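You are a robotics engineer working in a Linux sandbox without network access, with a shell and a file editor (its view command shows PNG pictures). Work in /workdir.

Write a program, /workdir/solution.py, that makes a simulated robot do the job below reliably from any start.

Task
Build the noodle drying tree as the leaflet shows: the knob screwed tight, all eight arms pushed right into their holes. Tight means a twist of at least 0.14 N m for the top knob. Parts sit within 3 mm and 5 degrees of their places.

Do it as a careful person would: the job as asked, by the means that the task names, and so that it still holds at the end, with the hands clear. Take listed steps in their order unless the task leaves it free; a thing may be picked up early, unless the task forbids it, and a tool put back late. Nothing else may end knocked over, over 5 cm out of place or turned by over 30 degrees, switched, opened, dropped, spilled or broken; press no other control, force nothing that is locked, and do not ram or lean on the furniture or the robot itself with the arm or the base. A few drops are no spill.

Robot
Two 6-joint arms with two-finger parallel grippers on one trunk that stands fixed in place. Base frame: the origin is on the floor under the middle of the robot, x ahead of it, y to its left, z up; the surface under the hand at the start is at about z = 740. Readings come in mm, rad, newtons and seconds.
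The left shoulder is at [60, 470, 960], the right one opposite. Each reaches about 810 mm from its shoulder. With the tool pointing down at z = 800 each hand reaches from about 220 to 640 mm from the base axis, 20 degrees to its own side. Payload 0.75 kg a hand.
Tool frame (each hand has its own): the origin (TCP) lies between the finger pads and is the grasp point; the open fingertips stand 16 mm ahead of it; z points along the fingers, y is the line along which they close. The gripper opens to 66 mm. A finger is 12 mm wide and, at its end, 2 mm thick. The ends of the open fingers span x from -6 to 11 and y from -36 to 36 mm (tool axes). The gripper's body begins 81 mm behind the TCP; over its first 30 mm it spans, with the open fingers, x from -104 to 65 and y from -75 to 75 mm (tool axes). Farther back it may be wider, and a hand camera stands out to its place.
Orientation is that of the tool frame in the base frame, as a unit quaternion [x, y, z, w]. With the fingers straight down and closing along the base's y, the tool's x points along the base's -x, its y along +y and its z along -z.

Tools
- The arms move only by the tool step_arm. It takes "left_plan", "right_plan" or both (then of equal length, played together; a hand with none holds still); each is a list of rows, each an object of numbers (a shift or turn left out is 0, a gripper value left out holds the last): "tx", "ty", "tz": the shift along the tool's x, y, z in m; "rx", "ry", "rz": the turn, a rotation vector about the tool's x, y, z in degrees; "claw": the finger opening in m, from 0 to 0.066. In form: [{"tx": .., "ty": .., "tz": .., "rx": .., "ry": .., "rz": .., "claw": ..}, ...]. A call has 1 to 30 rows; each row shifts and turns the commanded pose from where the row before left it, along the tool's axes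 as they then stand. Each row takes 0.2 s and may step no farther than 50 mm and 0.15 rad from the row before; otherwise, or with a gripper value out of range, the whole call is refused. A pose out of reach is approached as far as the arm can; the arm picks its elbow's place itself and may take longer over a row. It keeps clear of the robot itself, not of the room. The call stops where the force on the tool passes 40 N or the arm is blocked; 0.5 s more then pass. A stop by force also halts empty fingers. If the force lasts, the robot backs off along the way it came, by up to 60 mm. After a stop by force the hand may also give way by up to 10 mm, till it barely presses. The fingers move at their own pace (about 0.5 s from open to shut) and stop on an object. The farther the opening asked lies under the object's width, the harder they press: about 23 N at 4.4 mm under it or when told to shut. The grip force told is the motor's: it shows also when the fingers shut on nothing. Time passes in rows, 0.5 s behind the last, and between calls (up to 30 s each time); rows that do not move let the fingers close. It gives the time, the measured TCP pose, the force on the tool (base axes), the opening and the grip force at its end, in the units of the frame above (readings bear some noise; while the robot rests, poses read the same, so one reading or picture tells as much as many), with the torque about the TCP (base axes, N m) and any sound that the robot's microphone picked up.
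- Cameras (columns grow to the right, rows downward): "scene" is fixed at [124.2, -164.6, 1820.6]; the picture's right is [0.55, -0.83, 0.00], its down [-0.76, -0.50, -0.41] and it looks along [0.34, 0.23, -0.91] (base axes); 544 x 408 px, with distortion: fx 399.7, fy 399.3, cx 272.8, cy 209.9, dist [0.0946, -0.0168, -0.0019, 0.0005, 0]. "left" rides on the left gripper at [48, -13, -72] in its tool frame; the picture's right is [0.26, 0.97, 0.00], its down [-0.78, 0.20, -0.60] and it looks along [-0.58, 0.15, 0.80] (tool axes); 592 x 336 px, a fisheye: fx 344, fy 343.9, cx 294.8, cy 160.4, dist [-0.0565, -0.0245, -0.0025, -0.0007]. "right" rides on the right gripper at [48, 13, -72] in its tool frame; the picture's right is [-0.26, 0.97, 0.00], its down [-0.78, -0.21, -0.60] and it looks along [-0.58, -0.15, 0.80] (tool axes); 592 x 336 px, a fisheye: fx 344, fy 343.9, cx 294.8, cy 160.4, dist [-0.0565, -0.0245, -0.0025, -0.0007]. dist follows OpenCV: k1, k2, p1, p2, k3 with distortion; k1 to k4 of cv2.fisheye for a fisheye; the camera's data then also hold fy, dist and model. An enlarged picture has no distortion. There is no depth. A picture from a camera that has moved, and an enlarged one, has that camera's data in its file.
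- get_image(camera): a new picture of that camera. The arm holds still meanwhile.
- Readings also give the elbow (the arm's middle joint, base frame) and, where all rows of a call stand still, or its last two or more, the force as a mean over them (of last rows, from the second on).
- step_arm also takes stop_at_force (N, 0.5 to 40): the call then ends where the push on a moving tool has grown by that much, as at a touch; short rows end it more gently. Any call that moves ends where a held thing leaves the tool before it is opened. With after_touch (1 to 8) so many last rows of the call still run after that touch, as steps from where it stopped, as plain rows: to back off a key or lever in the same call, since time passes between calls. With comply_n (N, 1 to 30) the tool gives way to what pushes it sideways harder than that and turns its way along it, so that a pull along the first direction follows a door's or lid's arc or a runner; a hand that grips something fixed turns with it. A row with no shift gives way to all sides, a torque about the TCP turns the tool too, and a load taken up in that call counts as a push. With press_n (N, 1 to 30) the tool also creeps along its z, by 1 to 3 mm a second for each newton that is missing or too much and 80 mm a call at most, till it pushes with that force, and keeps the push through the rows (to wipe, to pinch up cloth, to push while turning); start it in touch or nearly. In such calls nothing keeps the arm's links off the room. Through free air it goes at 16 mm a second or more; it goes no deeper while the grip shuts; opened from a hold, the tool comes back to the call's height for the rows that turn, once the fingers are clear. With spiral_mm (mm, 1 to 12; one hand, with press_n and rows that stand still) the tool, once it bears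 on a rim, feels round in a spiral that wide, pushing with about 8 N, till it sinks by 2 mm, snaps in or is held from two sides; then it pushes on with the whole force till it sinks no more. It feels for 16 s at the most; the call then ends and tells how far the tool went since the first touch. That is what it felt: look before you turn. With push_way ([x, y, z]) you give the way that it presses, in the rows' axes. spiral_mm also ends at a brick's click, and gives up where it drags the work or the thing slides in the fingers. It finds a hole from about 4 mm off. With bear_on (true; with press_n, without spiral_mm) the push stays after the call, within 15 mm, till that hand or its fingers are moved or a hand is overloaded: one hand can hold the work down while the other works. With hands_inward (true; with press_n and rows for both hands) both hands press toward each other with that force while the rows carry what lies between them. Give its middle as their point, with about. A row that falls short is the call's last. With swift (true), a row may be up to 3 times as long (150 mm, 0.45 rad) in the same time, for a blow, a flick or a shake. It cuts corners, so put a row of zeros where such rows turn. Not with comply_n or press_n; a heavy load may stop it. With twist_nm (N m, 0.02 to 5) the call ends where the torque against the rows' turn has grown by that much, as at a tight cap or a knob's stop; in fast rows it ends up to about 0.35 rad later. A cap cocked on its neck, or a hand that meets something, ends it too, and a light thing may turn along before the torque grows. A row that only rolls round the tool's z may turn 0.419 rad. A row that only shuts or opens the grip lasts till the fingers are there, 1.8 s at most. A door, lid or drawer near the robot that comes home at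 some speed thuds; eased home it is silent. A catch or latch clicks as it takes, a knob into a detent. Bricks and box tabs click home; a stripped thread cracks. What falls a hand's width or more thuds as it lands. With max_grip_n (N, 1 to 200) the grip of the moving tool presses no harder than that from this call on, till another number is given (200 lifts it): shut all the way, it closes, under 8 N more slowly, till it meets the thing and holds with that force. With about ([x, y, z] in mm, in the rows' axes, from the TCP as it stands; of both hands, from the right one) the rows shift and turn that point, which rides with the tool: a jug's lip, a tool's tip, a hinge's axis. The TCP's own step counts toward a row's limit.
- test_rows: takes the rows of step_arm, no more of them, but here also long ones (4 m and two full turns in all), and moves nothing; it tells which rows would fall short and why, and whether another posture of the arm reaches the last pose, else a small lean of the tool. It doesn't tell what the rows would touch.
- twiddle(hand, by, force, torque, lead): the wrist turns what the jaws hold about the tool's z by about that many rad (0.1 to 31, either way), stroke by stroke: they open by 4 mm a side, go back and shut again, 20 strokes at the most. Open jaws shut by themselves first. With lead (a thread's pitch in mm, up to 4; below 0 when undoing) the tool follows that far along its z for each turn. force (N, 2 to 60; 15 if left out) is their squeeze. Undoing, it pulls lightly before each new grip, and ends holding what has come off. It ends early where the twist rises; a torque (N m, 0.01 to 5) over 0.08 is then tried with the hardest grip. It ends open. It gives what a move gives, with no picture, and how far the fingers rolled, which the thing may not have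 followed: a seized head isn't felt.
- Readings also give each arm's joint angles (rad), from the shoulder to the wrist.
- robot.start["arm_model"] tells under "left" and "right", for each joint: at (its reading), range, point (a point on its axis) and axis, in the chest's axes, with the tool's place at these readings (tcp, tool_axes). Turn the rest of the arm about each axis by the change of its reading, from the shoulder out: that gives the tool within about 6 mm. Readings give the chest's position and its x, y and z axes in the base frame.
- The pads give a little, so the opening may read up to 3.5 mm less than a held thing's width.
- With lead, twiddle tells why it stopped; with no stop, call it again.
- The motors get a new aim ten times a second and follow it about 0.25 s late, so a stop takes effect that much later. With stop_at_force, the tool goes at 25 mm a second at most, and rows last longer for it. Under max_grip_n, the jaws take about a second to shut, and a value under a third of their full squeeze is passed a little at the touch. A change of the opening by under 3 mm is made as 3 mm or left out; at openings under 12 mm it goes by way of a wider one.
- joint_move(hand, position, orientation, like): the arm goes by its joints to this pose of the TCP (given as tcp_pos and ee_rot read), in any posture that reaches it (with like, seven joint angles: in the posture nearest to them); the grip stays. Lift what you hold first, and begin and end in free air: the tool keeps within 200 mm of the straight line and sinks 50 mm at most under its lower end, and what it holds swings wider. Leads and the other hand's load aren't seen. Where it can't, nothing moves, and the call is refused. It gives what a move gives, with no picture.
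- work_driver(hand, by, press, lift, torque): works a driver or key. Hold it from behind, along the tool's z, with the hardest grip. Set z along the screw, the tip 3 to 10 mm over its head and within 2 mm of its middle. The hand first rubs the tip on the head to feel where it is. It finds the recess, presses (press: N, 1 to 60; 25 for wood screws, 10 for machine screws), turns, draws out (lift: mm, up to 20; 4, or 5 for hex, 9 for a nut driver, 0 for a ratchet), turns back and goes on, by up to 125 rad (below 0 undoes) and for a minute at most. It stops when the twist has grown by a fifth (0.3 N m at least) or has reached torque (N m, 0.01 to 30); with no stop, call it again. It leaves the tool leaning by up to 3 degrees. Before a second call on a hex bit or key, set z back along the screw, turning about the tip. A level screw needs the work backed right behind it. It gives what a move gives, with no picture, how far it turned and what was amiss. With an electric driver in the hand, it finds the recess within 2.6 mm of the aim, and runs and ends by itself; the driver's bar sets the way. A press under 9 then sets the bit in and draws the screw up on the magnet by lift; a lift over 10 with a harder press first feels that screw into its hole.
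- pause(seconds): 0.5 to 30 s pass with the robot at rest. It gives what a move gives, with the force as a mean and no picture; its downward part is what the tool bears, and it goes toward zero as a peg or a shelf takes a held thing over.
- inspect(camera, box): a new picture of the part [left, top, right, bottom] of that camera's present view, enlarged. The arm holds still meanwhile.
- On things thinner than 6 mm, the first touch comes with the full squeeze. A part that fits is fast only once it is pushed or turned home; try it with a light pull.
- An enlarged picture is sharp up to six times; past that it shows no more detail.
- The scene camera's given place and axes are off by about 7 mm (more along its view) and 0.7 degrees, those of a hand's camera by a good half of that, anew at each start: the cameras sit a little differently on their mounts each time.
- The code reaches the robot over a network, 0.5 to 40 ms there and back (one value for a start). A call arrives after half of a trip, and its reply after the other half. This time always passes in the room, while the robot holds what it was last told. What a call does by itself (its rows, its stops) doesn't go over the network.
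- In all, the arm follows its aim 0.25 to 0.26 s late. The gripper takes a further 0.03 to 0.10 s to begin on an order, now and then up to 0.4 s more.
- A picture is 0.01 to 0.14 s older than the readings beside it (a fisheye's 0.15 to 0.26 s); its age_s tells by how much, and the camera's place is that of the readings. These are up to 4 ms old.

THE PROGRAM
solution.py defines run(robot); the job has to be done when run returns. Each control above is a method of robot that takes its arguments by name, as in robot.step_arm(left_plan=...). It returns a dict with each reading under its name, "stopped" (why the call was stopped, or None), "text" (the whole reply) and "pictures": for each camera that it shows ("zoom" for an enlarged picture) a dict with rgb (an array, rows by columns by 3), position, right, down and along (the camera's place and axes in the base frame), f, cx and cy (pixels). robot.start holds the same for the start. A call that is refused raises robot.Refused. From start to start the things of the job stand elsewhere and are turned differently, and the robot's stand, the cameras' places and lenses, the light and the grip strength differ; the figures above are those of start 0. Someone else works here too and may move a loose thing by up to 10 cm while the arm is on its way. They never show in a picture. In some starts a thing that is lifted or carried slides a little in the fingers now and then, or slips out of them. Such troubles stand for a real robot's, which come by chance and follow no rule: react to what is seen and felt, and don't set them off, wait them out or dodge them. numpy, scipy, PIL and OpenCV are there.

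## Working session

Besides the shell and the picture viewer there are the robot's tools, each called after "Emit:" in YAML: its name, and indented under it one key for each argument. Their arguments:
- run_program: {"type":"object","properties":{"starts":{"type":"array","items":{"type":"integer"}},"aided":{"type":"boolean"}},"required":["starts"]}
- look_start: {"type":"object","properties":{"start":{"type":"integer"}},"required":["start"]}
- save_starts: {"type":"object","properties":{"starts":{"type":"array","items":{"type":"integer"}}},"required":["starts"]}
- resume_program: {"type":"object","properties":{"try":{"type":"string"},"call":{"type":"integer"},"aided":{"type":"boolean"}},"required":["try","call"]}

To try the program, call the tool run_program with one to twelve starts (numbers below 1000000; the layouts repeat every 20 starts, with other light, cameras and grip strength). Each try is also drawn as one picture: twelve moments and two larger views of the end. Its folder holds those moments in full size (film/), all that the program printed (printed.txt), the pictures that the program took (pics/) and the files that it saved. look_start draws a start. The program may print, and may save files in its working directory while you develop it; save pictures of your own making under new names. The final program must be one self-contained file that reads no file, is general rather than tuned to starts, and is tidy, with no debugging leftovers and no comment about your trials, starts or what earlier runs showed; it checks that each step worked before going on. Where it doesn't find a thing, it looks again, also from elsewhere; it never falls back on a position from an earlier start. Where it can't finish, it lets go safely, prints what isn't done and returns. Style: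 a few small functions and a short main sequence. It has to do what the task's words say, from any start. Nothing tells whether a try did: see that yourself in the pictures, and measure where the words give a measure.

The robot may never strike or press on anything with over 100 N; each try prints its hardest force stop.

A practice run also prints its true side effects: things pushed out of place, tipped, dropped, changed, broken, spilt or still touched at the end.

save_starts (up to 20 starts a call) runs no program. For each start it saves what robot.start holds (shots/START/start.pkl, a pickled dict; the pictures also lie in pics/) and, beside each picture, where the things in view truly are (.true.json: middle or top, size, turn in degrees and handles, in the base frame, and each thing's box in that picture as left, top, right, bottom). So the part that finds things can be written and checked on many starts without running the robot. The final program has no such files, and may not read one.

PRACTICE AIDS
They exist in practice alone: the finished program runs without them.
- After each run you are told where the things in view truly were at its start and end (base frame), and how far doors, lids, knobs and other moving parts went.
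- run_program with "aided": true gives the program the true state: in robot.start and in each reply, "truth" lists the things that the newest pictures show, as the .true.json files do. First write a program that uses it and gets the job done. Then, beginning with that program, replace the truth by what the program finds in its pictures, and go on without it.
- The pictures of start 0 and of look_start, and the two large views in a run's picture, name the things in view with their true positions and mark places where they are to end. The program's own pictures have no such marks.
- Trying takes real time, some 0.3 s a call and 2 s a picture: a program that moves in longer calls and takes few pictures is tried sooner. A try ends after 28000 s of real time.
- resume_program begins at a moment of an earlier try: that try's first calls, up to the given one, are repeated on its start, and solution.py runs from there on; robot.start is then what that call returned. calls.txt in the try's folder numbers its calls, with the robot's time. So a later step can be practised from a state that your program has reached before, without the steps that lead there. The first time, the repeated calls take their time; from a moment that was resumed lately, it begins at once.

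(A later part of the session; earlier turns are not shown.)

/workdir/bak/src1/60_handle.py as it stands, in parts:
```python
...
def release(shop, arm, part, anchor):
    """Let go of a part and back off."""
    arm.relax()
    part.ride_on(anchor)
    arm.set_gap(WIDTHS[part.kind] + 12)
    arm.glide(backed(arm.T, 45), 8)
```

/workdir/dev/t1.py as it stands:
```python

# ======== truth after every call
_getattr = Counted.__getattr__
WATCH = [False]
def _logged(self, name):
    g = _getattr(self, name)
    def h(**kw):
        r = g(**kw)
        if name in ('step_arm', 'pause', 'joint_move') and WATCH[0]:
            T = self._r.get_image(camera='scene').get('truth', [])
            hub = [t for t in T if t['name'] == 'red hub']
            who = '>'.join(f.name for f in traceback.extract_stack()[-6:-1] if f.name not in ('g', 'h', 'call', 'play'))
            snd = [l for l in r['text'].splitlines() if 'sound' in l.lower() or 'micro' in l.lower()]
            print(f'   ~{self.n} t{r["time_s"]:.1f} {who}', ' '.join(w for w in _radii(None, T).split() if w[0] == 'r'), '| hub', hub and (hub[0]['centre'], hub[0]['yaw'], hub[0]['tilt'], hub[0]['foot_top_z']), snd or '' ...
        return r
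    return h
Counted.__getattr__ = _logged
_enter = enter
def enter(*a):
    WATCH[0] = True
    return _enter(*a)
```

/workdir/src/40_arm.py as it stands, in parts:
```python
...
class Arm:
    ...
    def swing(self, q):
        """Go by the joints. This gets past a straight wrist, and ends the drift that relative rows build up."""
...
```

```bash
cd /workdir; cat runs/056_start28/log.txt | cut -c1-330 | tail -n +6
```

```text
       fit sight base 0.75 d [0.19 0.77 0.35] [-0.   -0.   -0.08] | dowel 0.85 d [-2.04 -1.02  0.15] [-0.76  0.83  0.09]
press lean 30 -20
  over     -137 h37.6 z950 945/956 t1 |  -48 h 0.1 z945 935/954 t19 |   43 h 0.1 z945 936/954 t108 |  133 h 0.8 z945 935/955 t36 || hub [369.0, -76.0, 948.0] 936/960 y88 t0
time_s: 2482.8 / left_tcp_pos: [375.2, -74.5, 1011.8] / left_ee_rot: [0.599, 0.764, -0.149, 0.188] / left_ft_force: [6.5, -11.0, 7.9] / left_mean force: [7.04, -9.9, 7.08] / left_still pressing with: 5 / left_moment: [0.0, 0.07, 0.01] / left_finger_gap: 0.0 / left_grip_force: 24.8 / left_joint angles: [0.997, 0.728, 
press [ 0.78 -0.52  1.09] [-0.62 -0.66  0.49] [  6.5 -11.    7.9]
  pressed  -137 h37.6 z950 945/956 t1 |  -48 h 1.5 z945 935/954 t19 |   43 h-0.6 z945 936/954 t108 |  133 h 0.1 z945 936/955 t36 || hub [369.0, -76.0, 948.0] 936/960 y88 t0
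  h 16.3 off [-0.93  0.35] presser [-0.12 -0.04 -0.12] F [  8.4 -12.6  11.2]
  entered  -137 h15.7 z949 944/953 t0 |  -48 h 1.5 z944 935/954 t18 |   43 h-0.6 z945 935/954 t108 |  133 h-0.6 z945 936/955 t36 || hub [369.0, -76.0, 948.0] 936/960 y88 t0
  h 6.6 off [-0.3   0.17] presser [-0.22  0.06 -0.12] F [ 10.5 -15.4  14.4]
  half     -137 h 6.5 z948 943/953 t0 |  -48 h 0.9 z945 935/954 t18 |   42 h-0.5 z945 936/954 t108 |  132 h 0.1 z945 936/955 t36 || hub [369.0, -76.0, 948.0] 936/960 y87 t0
  h -0.7 off [-0.54  0.73] presser [ 0.09  0.26 -0.12] F [ 6.8 -9.4  9.7]
  pushed   -137 h-0.6 z948 943/953 t1 |  -47 h 0.8 z944 935/954 t18 |   44 h-0.7 z945 935/954 t108 |  133 h 0.1 z945 935/954 t36 || hub [370.0, -76.0, 948.0] 936/960 y88 t0
  h -0.6 off [ 1.31 -0.1 ] presser [ 0.42  0.2  -0.2 ] F [  7.8 -11.1  10.9]
  wiggle   -138 h-0.5 z947 941/952 t1 |  -49 h 1.6 z944 935/954 t19 |   43 h-0.6 z945 936/954 t108 |  132 h 0.9 z945 935/954 t36 || hub [370.0, -76.0, 948.0] 936/960 y87 t0
  open     -138 h-0.5 z945 937/953 t3 |  -48 h 0.9 z944 934/954 t19 |   43 h-0.6 z945 936/954 t108 |  132 h 1.5 z945 935/955 t36 || hub [370.0, -77.0, 948.0] 936/960 y87 t0
  open     -138 h-0.5 z945 937/953 t3 |  -48 h 0.9 z944 934/954 t19 |   43 h-0.6 z945 936/954 t108 |  132 h 1.5 z945 935/955 t36 || hub [370.0, -77.0, 948.0] 936/960 y87 t0
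  h -0.4 off [ 1.11 -0.53] presser [ 0.16 -0.08 -0.15] F [ 11.1 -16.6  13.6]
  later    -138 h-0.5 z945 937/953 t3 |  -48 h 1.5 z944 935/954 t19 |   42 h 0.1 z945 936/954 t108 |  132 h 0.9 z945 935/955 t36 || hub [369.0, -77.0, 948.0] 936/960 y87 t0
  h -0.5 off [-0.78  0.42] presser [-0.23  0.23 -0.14] F [ 1.4 -1.8  7.5]
  grip     -137 h-0.6 z945 937/953 t3 |  -47 h 1.5 z945 935/954 t19 |   43 h 0.1 z946 938/954 t107 |  134 h 0.8 z945 935/955 t37 || hub [369.0, -76.0, 948.0] 936/961 y87 t1
  h -0.7 off [0.4  0.34] presser [-0.23  0.23 -0.24] F [ 10.5 -15.4  16.7]
  wiggle   -137 h-0.6 z944 935/952 t3 |  -47 h 1.5 z945 935/954 t20 |   43 h 0.1 z948 941/955 t107 |  134 h 0.8 z945 934/955 t38 || hub [369.0, -76.0, 948.0] 935/961 y87 t2
  open     -137 h-0.6 z945 937/953 t3 |  -46 h 2.2 z944 934/954 t18 |   44 h 0.8 z945 936/954 t108 |  134 h 0.8 z945 935/955 t36 || hub [369.0, -77.0, 948.0] 936/960 y87 t0
  open     -137 h-0.6 z945 937/953 t3 |  -46 h 2.2 z944 934/954 t18 |   44 h 0.0 z945 936/954 t108 |  134 h 0.8 z945 935/955 t36 || hub [369.0, -77.0, 948.0] 936/960 y87 t0
  h -0.8 off [0.42 0.76] presser [-0.2  -0.23 -0.21] F [ 11.8 -17.3  17.1]
  later    -137 h-0.6 z945 937/953 t3 |  -46 h 2.2 z944 934/954 t18 |   44 h 0.0 z945 936/954 t108 |  134 h 0.8 z945 935/955 t36 || hub [369.0, -77.0, 948.0] 936/960 y87 t0
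  h -0.9 off [ 0.64 -0.39] presser [-0.2  -0.24 -0.11] F [ 3.1 -4.2  9.8]
  grip     -138 h-0.5 z945 938/953 t3 |  -48 h 1.5 z945 935/954 t19 |   42 h-0.5 z946 937/954 t107 |  132 h 1.5 z945 935/955 t36 || hub [369.0, -77.0, 948.0] 936/960 y87 t0
  h -1.2 off [0.59 0.07] presser [-0.3  -0.24 -0.11] F [ 5.9 -8.7 13.4]
  wiggle   -138 h-0.5 z945 938/953 t3 |  -47 h 0.8 z945 935/954 t19 |   42 h 0.1 z946 937/954 t107 |  133 h 2.2 z945 935/955 t37 || hub [369.0, -77.0, 948.0] 936/960 y87 t0
  open     -138 h-0.5 z945 937/953 t3 |  -48 h 1.5 z944 935/954 t18 |   42 h 0.1 z945 936/954 t107 |  132 h 1.5 z945 935/955 t36 || hub [369.0, -77.0, 948.0] 936/960 y87 t0
  open     -138 h-0.5 z945 937/953 t3 |  -48 h 1.5 z944 935/954 t18 |   42 h 0.1 z945 936/954 t107 |  132 h 1.5 z945 935/955 t36 || hub [369.0, -77.0, 948.0] 936/960 y87 t0
  h -1.5 off [0.54 0.1 ] presser [-0.39 -0.33 -0.2 ] F [0.1 1.4 7.7]
  later    -138 h-1.3 z945 937/953 t3 |  -48 h 1.5 z944 935/954 t18 |   42 h 0.1 z945 936/954 t107 |  132 h 1.5 z945 935/955 t36 || hub [369.0, -77.0, 948.0] 936/960 y87 t0
  h -0.9 off [ 0.6  -0.21] presser [-0.49 -0.13 -0.1 ] F [ 3.9 -6.8 11.8]
  grip     -138 h-0.5 z945 937/953 t3 |  -49 h 1.0 z945 935/954 t19 |   42 h 0.1 z946 937/954 t108 |  132 h 2.3 z945 935/955 t37 || hub [369.0, -77.0, 948.0] 936/961 y87 t1
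  h -0.2 off [1.2  0.71] presser [-0.67 -0.12 -0.18] F [ 10.6 -13.8  15.6]
  wiggle   -137 h-0.6 z945 937/953 t3 |  -48 h 2.3 z944 935/954 t19 |   42 h 0.1 z946 938/954 t107 |  132 h 1.5 z945 935/955 t38 || hub [368.0, -77.0, 948.0] 936/961 y88 t1
  open     -138 h 0.1 z945 937/953 t3 |  -48 h 0.9 z944 935/954 t18 |   43 h 0.1 z945 936/954 t107 |  133 h 2.2 z945 935/955 t36 || hub [369.0, -77.0, 948.0] 936/960 y88 t0
  open     -138 h 0.1 z945 937/953 t3 |  -48 h 0.9 z944 935/954 t18 |   43 h 0.1 z945 936/954 t107 |  133 h 2.2 z945 935/955 t36 || hub [369.0, -77.0, 948.0] 936/960 y88 t0
  h -0.3 off [1.44 0.27] presser [-0.67 -0.02 -0.18] F [  7.7 -13.2  15. ]
  later    -138 h 0.1 z945 937/953 t3 |  -48 h 0.9 z944 935/954 t18 |   43 h 0.1 z945 936/954 t108 |  133 h 2.2 z945 934/955 t36 || hub [369.0, -77.0, 948.0] 936/960 y88 t0
  lifted   -137 h-0.6 z945 937/953 t3 |  -48 h 2.3 z944 935/954 t18 |   42 h 0.1 z945 936/954 t108 |  132 h 1.5 z945 935/955 t36 || hub [368.0, -77.0, 948.0] 936/960 y88 t0
  lifted   -137 h-0.6 z945 937/953 t3 |  -48 h 2.3 z944 935/954 t18 |   42 h 0.1 z945 936/954 t108 |  132 h 1.5 z945 935/955 t36 || hub [368.0, -77.0, 948.0] 936/960 y88 t0
  h -0.0 off [1.72 0.61] presser [-0.61  0.7   0.28] F [-13.4  20.5  -6.6]
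  off      -137 h-0.6 z945 937/953 t3 |  -48 h 1.5 z945 936/954 t18 |   43 h 0.8 z945 935/954 t108 |  132 h 1.5 z944 934/955 t36 || hub [368.0, -76.0, 948.0] 936/960 y88 t0
  h -0.9 off [-0.07 -0.16] presser [-0.62  0.4   0.28] F [-10.1  15.6  -4.6]
  grip     -137 h-0.6 z945 938/953 t2 |  -46 h 2.2 z945 935/954 t18 |   45 h 0.0 z945 936/954 t108 |  134 h 1.5 z944 934/955 t37 || hub [368.0, -76.0, 948.0] 936/960 y88 t0
  h -1.1 off [-0.09  0.28] presser [-0.72  0.2   0.28] F [-7.5 12.1 -2.4]
  wiggle   -137 h-0.6 z945 938/953 t2 |  -46 h 2.2 z945 935/954 t19 |   45 h 0.7 z946 937/954 t108 |  134 h 1.5 z945 934/955 t37 || hub [368.0, -76.0, 948.0] 936/960 y88 t0
  open     -137 h-0.6 z945 937/953 t3 |  -46 h 2.2 z944 935/954 t18 |   45 h 0.7 z945 936/954 t108 |  134 h 1.5 z945 934/955 t37 || hub [368.0, -76.0, 948.0] 936/960 y88 t0
  open     -137 h-0.6 z945 937/953 t3 |  -46 h 2.2 z944 935/954 t18 |   45 h 0.7 z945 936/954 t108 |  134 h 1.5 z945 934/955 t37 || hub [368.0, -76.0, 948.0] 936/960 y88 t0
  h -1.4 off [0.34 0.43] presser [-0.82  0.1  -0.02] F [-7.3  9.3 -0.8]
  later    -137 h-0.6 z945 937/953 t3 |  -46 h 2.2 z944 935/954 t18 |   45 h 0.7 z945 936/954 t108 |  134 h 1.5 z945 934/955 t36 || hub [368.0, -76.0, 948.0] 936/960 y88 t0
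  h -0.6 off [ 0.56 -0.46] presser [-0.82  0.   -0.13] F [-5.   7.4 -0.1]
  grip     -137 h-0.6 z945 937/953 t3 |  -47 h 2.9 z944 935/954 t19 |   42 h 0.1 z946 937/954 t108 |  134 h 1.5 z945 934/955 t37 || hub [368.0, -76.0, 948.0] 936/960 y88 t0
  h -0.2 off [0.56 0.19] presser [-0.83 -0.1  -0.13] F [-4.4  7.5  1.7]
  wiggle   -137 h 0.1 z945 938/953 t2 |  -47 h 2.9 z944 934/954 t18 |   42 h 0.1 z945 936/954 t107 |  134 h 1.5 z945 934/955 t36 || hub [368.0, -76.0, 948.0] 936/960 y88 t0
  open     -137 h 0.1 z945 937/953 t3 |  -47 h 2.9 z944 935/954 t18 |   42 h 0.1 z945 936/954 t108 |  134 h 1.5 z944 934/955 t36 || hub [368.0, -76.0, 948.0] 936/960 y88 t0
  open     -137 h 0.1 z945 937/953 t3 |  -47 h 2.9 z944 935/954 t18 |   42 h 0.1 z945 936/954 t108 |  134 h 1.5 z944 934/955 t36 || hub [368.0, -76.0, 948.0] 936/960 y88 t0
  h -0.0 off [0.16 0.33] presser [-0.83 -0.2  -0.13] F [-3.2  5.9  2. ]
  later    -137 h 0.1 z945 937/953 t3 |  -47 h 2.9 z944 935/954 t18 |   42 h 0.1 z945 936/954 t108 |  134 h 1.5 z944 934/955 t36 || hub [368.0, -76.0, 948.0] 936/960 y88 t0
Stopped: enough. Not done: arm, last check of the arms.
```

```bash
cd /workdir; mkdir -p bak/src7 && cp src/* bak/src7/
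cat src/55_search* src/57_survey*; cat dev/dry.py
```

```text
# ---------------------------------------------------------------- looking for things

FLIP = pose(R=turn([np.pi, 0, 0]))
LYING = turn([0, np.pi / 2, 0])
KIT = {'post': 1, 'red hub': 1, 'dark hub': 1, 'long sleeve': 1, 'washer': 1, 'short sleeve': 1, 'knob': 1, 'dowel': 8}
SLABS = 'parts board', 'dowel board', 'base'
REDNESS = {'red hub': (0.55, 2), 'dark hub': (0.1, 0.55), 'knob': (0.15, 0.6), 'washer': (-0.1, 0.5)}


def spot_slab(views, kind, low, high, yaws):
    """The pose of a board or the base, found by its being bluer or redder than the table on all four sides."""
    width, depth, height = np.ptp(SHAPES[kind].solids[0].corners, axis=0)
    plan = Plan(views, low, high, TABLE + height, 6)
    tint = plan.tint(RED, GREEN) if kind == 'base' else plan.tint(BLUE, RED)
    edges, options = plan.rises(tint.clip(np.median(tint[plan.cover > 0.05]))), []
    sides = [Shape([line]).outline(UP, 6) for line in frame(width, depth, 0).lines]
    for R in map(yawed, yaws):
        scores = np.prod([plan.scores(edges, points @ R.T, ways @ R.T).clip(0) + 0.05 for points, ways in sides], 0)
        options.append((scores.max(), R, plan.points.reshape(-1, 3)[scores.argmax()]))
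    _, R, (x, y, _) = max(options, key=lambda option: option[0])
    return pose([x, y, TABLE + half_length(kind)], R)


def ways_to_rest(kind):
    """A part's axes at rest, the height of what it rests on, and the yaws in degrees that differ from above."""
    if kind in ('post', 'dowel'):
        return [(LYING, height, range(0, 180, 3)) for height in (4, 18)]
    return [(np.eye(3), 4, range(0, 90, 15) if 'hub' in kind else [0])] + [(LYING, 4, range(0, 180, 12))] * (kind != 'washer')


def from_above(shape, R):
    eye = 400 * R[2]
    points, ways = shape.outline(eye, 3)
    seen = ~np.any([solid.hides(eye, points) for solid in shape.solids], 0)
    return points[seen] @ R.T, ways[seen] @ R.T


def guesses(shop, views, kind, centre, radius):
    """Poses at which a part's outline shows all round from above, and its colour too."""
    known = [(t.shape, t.T) for t in shop.things if 'board' not in t.kind]
    for R, height, yaws in ways_to_rest(kind):
        points, ways = from_above(SHAPES[kind], R)
        z, rim = TABLE + height - (SHAPES[kind].corners @ R[2]).min(), radius + norm(points).max()
        plan = Plan(views, centre - rim, centre + rim, z + np.median(points[:, 2]), 2.5, known)
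        (least, most), redness = REDNESS.get(kind, (0.0, 0.6)), cv2.blur(plan.tint(RED, GREEN), (5, 5))
        possible = (redness > least) & (redness < most) & (shop.room_at(plan.points, []) > 0)
        for point in shop.ruled_out.get(kind, []):
            possible &= level_span(plan.points, point) > 15
        sides = [np.cos(bearing((points / np.ptp(points, axis=0).clip(1)).T) - k * np.pi / 2) > 0.7 for k in range(4)]
        scores = possible * np.array([np.prod([plan.scores(plan.edges, points[s] @ Y.T, ways[s] @ Y.T) for s in sides], 0)
                                      for Y in map(yawed, np.radians(yaws))])
        for _ in range(3):
            k, row, column = np.unravel_index(scores.argmax(), scores.shape)
            if scores.max() > 0.1 ** 4:
                yield pose([*plan.points[row, column, :2], z], yawed(yaws[k] * DEG) @ R)
            scores[:, norm(plan.points - plan.points[row, column]) < 25] = 0


def best_views(views, point):
    def merit(view):
        pixel = view.pixels_of(point)
        return (view.shows(pixel, 20) and view.clear[int(pixel[1]), int(pixel[0])]) / norm(point - view.T[:3, 3])
    return [view for view in sorted(views, key=merit, reverse=True)[:6] if merit(view)]


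def agreement(shop, views, thing, play, reach=6.0):
    """Fit one thing to the views. Enlarged ones show more than their cameras' places are known to, so these may sway."""
    views = [copy(view) for view in views]
    return shop.refine(views, {thing: play}, [view for view in views if view.model is None and len(views) > 1], reach)[thing]


def likeliest(shop, views, part, poses, play, reach=6.0):
    """Fit a part from the one of these poses that the views bear out best. Returns how well they do."""
    options = []
    for part.T in poses:
        options.append((shop.refine(views, {part: play}, reach=reach)[part], part.T))
    share, part.T = max(options, key=lambda option: option[0])
    return share


def best_fit(shop, views, kind, poses, least):
    """A part at the one of these poses that the views bear out best, or None."""
    options = [(least, None)]
    for T in poses:
        part, near = Thing(kind, T, sure=False), best_views(views, T[:3, 3])
        if len(near) > 1:
            options.append((agreement(shop, near, part, spread(4, [6, 6, 15])), part))
    return max(options, key=lambda option: option[0])[1]


def spot(shop, views, kind, poses, least):
    """Add the part that is at one of these poses, if any is. The knob's and the post's ends take a second look."""
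    part = best_fit(shop, views, kind, poses, least)
    if part and kind == 'knob':
        axes = [np.eye(3), FLIP[:3, :3]] + [yawed(k * np.pi / 5) @ LYING for k in range(10)]
        part = best_fit(shop, views, kind, [pose(part.at, R) for R in axes], 0)
    if part and kind == 'post':
        part = best_fit(shop, views, kind, [backed(part.T, s) @ end for s in range(-48, 49, 8) for end in (np.eye(4), FLIP)], 0)
    if part:
        part.level_out(np.pi if kind == 'knob' else 4 * DEG)
        shop.things.append(part)
    return part


def confirm(shop, views, thing, least=0.33, reach=6.0):
    """Refine the pose of a thing that lies still, if the views show it there."""
    T = thing.T
    if agreement(shop, views, thing, spread([4, 4, 0.8], [0.7, 0.7, 5]), reach) < least:
        thing.T = T
        return False
    thing.level_out(np.pi if thing.kind == 'knob' else 4 * DEG)
    return True


def sweep(shop, centre):
    """Views of the table all round a point."""
    arm, views = shop.nearest_first(centre)[0], []
    shop.park(shop.partner(arm))
    for shift in (-130, -130), (100, -130), (200, 0), (100, 130), (-130, 130), (-50, 0):
        with suppress(Trouble):
            shop.watch(arm, [np.r_[centre[:2] + shift, TABLE]], 0, 65, 380, shop.things)
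            views.append(shop.look(arm))
    return views


def follow_up(shop, views, slab):
    """Find a board or the base again after it has been moved. Returns whether the views show it."""
    T = slab.T
    slab.T = spot_slab(views, slab.kind, slab.at - 260, slab.at + 260, bearing(T[:3, 0]) + np.arange(-44, 45, 2) * DEG)
    found = confirm(shop, views, slab)
    slab.T = slab.T if found else T
    return found


def take_stock(shop, views, centre):
    """Check the loose things that the views show, then look in them for the parts that are missing.

    A part that shows neither at its old place nor elsewhere is left to a closer look.
    """
    doubted = []
    for thing in shop.loose():
        near = best_views(views, thing.at)
        if len(near) < 2 or confirm(shop, near, thing):
            continue
        if thing.kind in SLABS:
            follow_up(shop, views, thing)
        else:
            shop.things.remove(thing)
            doubted.append(thing)
    for kind, count in KIT.items():
        for _ in range(count - len(shop.all(kind))):
            spot(shop, views, kind, guesses(shop, views, kind, centre, 270), 0.35)
    for part in doubted:
        if len(shop.all(part.kind)) < KIT[part.kind] and all(norm(part.at - other.at) > 15 for other in shop.things):
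            shop.things.append(part)


def locate_base(shop):
    """Look at the base, and search for it if it is not there."""
    base = shop['base']
    arm = min(shop.nearest_first(base.at), key=lambda arm: shop.load(arm) is not None)
    shop.park(shop.partner(arm))
    shop.watch(arm, [base.at], 0, 55, 330, shop.things)
    if not confirm(shop, [shop.look(arm, base.corners)], base, 0.5, 10) and not follow_up(shop, sweep(shop, base.at), base):
        raise Trouble('the base is not seen')


def locate(shop, part):
    """Look closely at a loose part, from three sides if need be. Returns the part as it lies there, or None."""
    arm, views = shop.nearest_first(part.at)[0], []
    shop.park(shop.partner(arm))
    for azimuth, dip in (0, 60), (45, 45), (-45, 45):
        with suppress(Trouble):
            shop.watch(arm, [part.at], azimuth, dip, 190 + part.shape.solids[0].radius, [part], views)
            views.append(shop.look(arm, np.vstack([part.corners, around(part.at, 55)])))
            if part.sure and confirm(shop, views, part, 0.4):
                return part
    if len(views) < 2 and part.sure:
        raise Trouble(f'no good look at the {part.kind}')
    shop.things.remove(part)
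    seen = spot(shop, views, part.kind, [part.T, *guesses(shop, views, part.kind, part.at, 30)], 0.3)
    if seen:
        seen.sure = True
    elif part.sure:
        shop.last_seen = [part.at]
    else:
        shop.ruled_out.setdefault(part.kind, []).append(part.at)
    return seen


def find(shop, kind):
    """A loose part of that kind: one that is known, else one near the last place, else one anywhere on the table."""
    def known():
        parts = sorted((part for part in shop.loose() if part.kind == kind), key=lambda part: (part.attempts // 2, not part.sure, -part.at[1]))
        return locate(shop, parts[0]) if parts else None

    if part := known():
        return part
    near = shop.table_edge + 150
    for centre in shop.last_seen + [(near, 0), (near, 320), (near, -320), (near + 220, 320), (near + 180, 0)]:
        centre = np.r_[centre[:2], TABLE]
        views = sweep(shop, centre)
        for _ in range(2):
            take_stock(shop, views, centre)
            if part := known():
                return part
    raise Hopeless(f'found no {kind} on the table')


# ---------------------------------------------------------------- the survey

# The left arm's views for the calibration; the right arm's are their mirror images. Per view: the point
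# looked at, the azimuth from the shoulder's bearing, the dip, the distance and the roll (mm and degrees).
SCAN = ((450, 150, 40, 70, 450, 0), (450, 300, 20, 80, 350, 0), (600, 300, 20, 60, 400, 0), (450, 300, -20, 40, 450, -90),
        (500, 0, 0, 40, 450, -90), (500, 0, 40, 40, 450, -90), (450, 150, 40, 40, 400, 45), (450, 150, -40, 105, 300, 90))
# Rounds of the calibration, from coarse to fine: how far the pictures are shrunk, and the reaches in pixels.
ROUNDS = [[(12, (6, 5, 4, 3)), (8, (5, 4, 3))], [(8, (6, 4, 3)), (5, (5, 4))], [(3, (6, 4, 3)), (2, (4, 3)), (1, (4, 3, 2))]]
ROBOT_PLATE = box((-200, 205), (-650, 650), (740, 835))
LEAFLET = Shape(solids=[Solid([(x, y, z) for x, z in ((0, 740), (155, 1010), (400, 740), (400, 1010)) for y in (-620, 0)])])


def scan(shop, arm):
    shop.park(shop.partner(arm))
    for x, y, aside, dip, distance, roll in SCAN:
        point = np.array([x, arm.sign * y, TABLE])
        heading = bearing(point - arm.shoulder) + arm.sign * aside * DEG
        shop.travel(arm, arm.viewing(point, heading, dip * DEG, distance, arm.sign * roll * DEG))
        yield shop.look(arm)


def calibrate(shop, views, things, stages):
    """Fit the joints' offsets, the mounts of shoulders and cameras, and the things' places to the views.

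    Returns the share of the outlines that found an edge.
    """
    arms, stood = (shop.left, shop.right), [thing.T for thing in things]
    spreads = np.r_[np.tile(np.r_[np.full(6, 2 * DEG), spread(4, 0.3), spread(1.5, 0.25)], 2), np.tile([50, 50, 0.3], len(things))]
    x = np.zeros(len(spreads))
    x[:36] = np.ravel([np.r_[a.offset, gap_to(a.told_camera, a.camera), gap_to(pose(a.shoulder), a.mount)] for a in arms])

    def model(x):
        for arm, (offset, camera, mount) in zip(arms, x[:36].reshape(2, 3, 6)):
            arm.offset, arm.camera, arm.mount = offset, nudged(arm.told_camera, camera), nudged(pose(arm.shoulder), mount)
        poses, seen = [slid(T, dx) for T, dx in zip(stood, x[36:].reshape(-1, 3))], []
        for view in views:
            tool = inv(view.arm.camera)
            room = tool @ inv(view.arm.forward(view.angles + view.arm.offset))
            seen += [room @ T for T in poses] + [tool @ pose([0, side * view.gap / 2, 0]) for side in FINGER_EDGES]
        return seen

    shapes = [thing.shape for thing in things] + list(FINGER_EDGES.values())
    for factor, reaches in stages:
        coarse = [view.shrunk(factor) for view in views]
        x, found, count = fit([(view, shape) for view in coarse for shape in shapes], model, spreads, reaches, x)
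        model(x)
        views = [placed(view) for view in views]
    for thing, T, dx in zip(things, stood, x[36:].reshape(-1, 3)):
        thing.T = slid(T, dx)
    return np.average(found, weights=count + 1e-6)


def table_edge(views, base):
    plan = Plan(views, (130, -400), (base.at[0] - 110, 400), TABLE, 4)
    return plan.points[0, np.argmax(plan.edges[0].mean(0) * plan.rises(plan.tint(RED, GREEN))[0].mean(0)), 0]


def survey(shop):
    """Calibrate the arms on the boards and the base, then find the parts."""
    shop.things = []
    shop.keep_out = [(box((150, 1100), (-600, 750), (740, 870)) + box((600, 1100), (-600, 750), (870, 1020)), np.eye(4))]
    left, right = list(scan(shop, shop.left)), list(scan(shop, shop.right))
    slant, square = np.arange(-30, 31, 3) * DEG, np.arange(0, 90, 3) * DEG
    for stages in ROUNDS:
        shop.things = [Thing(kind, spot_slab(views, kind, (200, y0), (800, y1), yaws)) for kind, views, y0, y1, yaws in (
            ('parts board', left, -50, 650, slant), ('dowel board', right, -600, 100, slant), ('base', left + right, -300, 300, square))]
        found = calibrate(shop, left + right, shop.things, stages)
    if found < 0.5:
        raise Trouble('the calibration does not fit the pictures')
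    shop.table_edge, rack = table_edge(left + right, shop['base']), shop['dowel board'].T
    shop.keep_out = [(ROBOT_PLATE, np.eye(4)), (LEAFLET, pose([rack[0, 3] + 120, 0, 0]))]
    shop.things += [Thing('dowel', rack @ pose([0, y, 18.5], LYING)) for y in np.arange(-122.5, 123, 35)]
    shop.things += [Thing('post', shop['parts board'].T @ pose([3, 115, 21], LYING))]
    centre = shop['parts board'].at + [45, 0, 0]
    take_stock(shop, left + right + sweep(shop, centre), centre)
    return True
# kinematic dry run of the build on the surveyed layouts
import os; os.environ['OPENBLAS_NUM_THREADS']='1'
exec(open('/workdir/dev/t1.py').read())
LOG=[]; V=int(os.environ.get('V',0))
def log(s):
    LOG.append(s)
    if V: sys.stdout.write(s+'\n')
Arm.q=property(lambda a:a._q); Arm.gap=property(lambda a:a._gap)
def _follow(a,path,learn=1.0):
    shop=SHOP[0]; shop.moves+=1; shop.rows+=len(path)
    if len(path)>0 and shop.check:
        room=Room(shop,a,[t for t in shop.things if level_span(t.at,a.forward(path[-1])[:3,3])<80 and abs(t.at[2]-a.forward(path[-1])[2,3])<80 and t.kind in KIT or level_span(t.at,a.T[:3,3])<80 and abs(t.at[2]-a.T[2,3])<80 and t.kind in KIT])
        c=min(room.clearance(q,a.gap) for q in list(path[::3])+[path[-1]])
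        if c<0.5: log(f'!clear {a.side} {c:.1f} in {[f.name for f in traceback.extract_stack()[-5:-1]]}')
    a._q=path[-1]
Arm.follow=_follow
def _swing(a,q): a._q=q; SHOP[0].swings+=1
Arm.swing=_swing; Arm.relax=lambda a:None
def _roll(a,to,step=0.4,**o):
    a._q=np.r_[a._q[:5],to]; a.command=a._q
    if o: SHOP[0].strokes+=1; return SHOP[0].strokes>6
Arm.roll=_roll
def _gap(a,g):
    if g==0:
        t=min((t for t in SHOP[0].things if t.kind in KIT),key=lambda t:t.shape.distance(apply(inv(t.T),[a.T[:3,3]+5*a.T[:3,2]])))
        g=WIDTHS[t.kind]-1.5
    a._gap=min(g,66)
Arm.set_gap=_gap
Arm.reading=lambda a,n:np.array([0,0,0.3])
class FV: model=None
def tighten(arm,knob): return True
def likeliest(shop,views,part,poses,play,reach=6): part.T=poses[1 if part.kind=='dowel' else -1 if part.kind=='knob' and not part.carrier.kind=='x' and SHOP[0].strokes==0 else 0]; return 1
def _look(shop,arm,points=None):
    v=FV(); v.arm=arm; v.T=v.told=arm.T@arm.camera; shop.looks+=1
    if points is not None: Lens(arm.picture).window(apply(inv(v.T),points))
    return v
Workshop.look=_look
Workshop.refine=lambda shop,views,loose,shaky=(),reach=6.0:{t:1.0 for t in loose}
def spot(shop,views,kind,poses,least):
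    t=Thing(kind,poses[0]); shop.things.append(t); return t
def guesses(*a): return []
def survey(shop): return True
_take,_put,_hand,_ws=take,put_down,hand_over,work_spot
def take(shop,arm,part,grip,opening):
    log(f'take {part.kind} {arm.side} lean {np.degrees(np.arccos(-grip[2,2])):.0f} h {grip[2,3]:.0f} open {opening} cpu {time.process_time():.0f}'); shop.takes.append(arm.side[0]+part.kind[:2]); return _take(shop,arm,part,grip,opening)
def work_spot(shop):
    r=_ws(shop); s=r[0]+shop['base'].at; log(f'spot {shop["base"].at} -> {s} L {level_span(s,shop.left.shoulder):.0f} R {level_span(s,shop.right.shoulder):.0f} {[t.kind for t in r[1]]}'); return r
_rec=recover
def recover(shop,*a):
    tb=traceback.extract_tb(sys.exc_info()[2]); log('!  at '+'>'.join(f.name for f in tb[1:]))
    if os.environ.get('STOP'): raise Hopeless('stop')
    _rec(shop,*a)
_see=see_in_hub
def see_in_hub(shop,arm,dowel,seat):
    _see(shop,arm,dowel,seat); dowel.seen=getattr(dowel,'seen',0)+1
    if dowel.seen==2 and os.environ.get('REPAIR'): dowel.T=backed(dowel.T,-4)
def one(n):
    global print
    LOG.clear(); t0=time.process_time()
    shop=load(f'/tmp/sur{n}.pkl')[0]; SHOP[:]=[shop]
    shop.moves=shop.rows=shop.looks=shop.swings=shop.strokes=0; shop.check=True; shop.takes=[]
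    for a in shop.left,shop.right: a._q=a.rest.copy(); a._gap=66.
    for t in shop.things: t.entered=False; t.attempts=0
    D=np.mean([t.at for t in shop.all('dowel')],0)-shop['base'].at; th=load(f'/tmp/sur{n}.pkl')[5]; D-=np.mean([t.at for t in th if t.kind=='dowel'],0)-[t.at for t in th if t.kind=='base'][0]
    if norm(D)>8: LOG.append(f'!dowels off {D}')
    if n==17: shop['washer'].T=lifted(shop['washer'].T,7.7)
    if os.environ.get('PRE'): exec(os.environ['PRE'])
    _print=print; print=lambda *a,**k: (LOG.append('!'+str(a[0])), V and _print(*a,**k))
    try:
        for step in build(shop): log('done '+step)
        clear_hands(shop)
    except Exception as e:
        LOG.append('!!'+(repr(e) if isinstance(e,Hopeless) else traceback.format_exc()))
    print=_print
    dump(shop,f'/tmp/dry{n}.pkl')
    import collections
    bad=collections.Counter(l for l in LOG if l[0]=='!')
    return f'{n}: cpu {time.process_time()-t0:.0f} moves {shop.moves} looks {shop.looks} swings {shop.swings} {" ".join(shop.takes)} last: {[l for l in LOG if l[:4]=="done"][-1:]}\n   '+[l for l in LOG+['spot'] if l[:4]=='spot'][0]+''.join(f'\n   {c}x {l}' for l,c in bad.items())
if __name__=='__main__': pmap(one,[int(a) for a in sys.argv[1:]] or range(20))
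```

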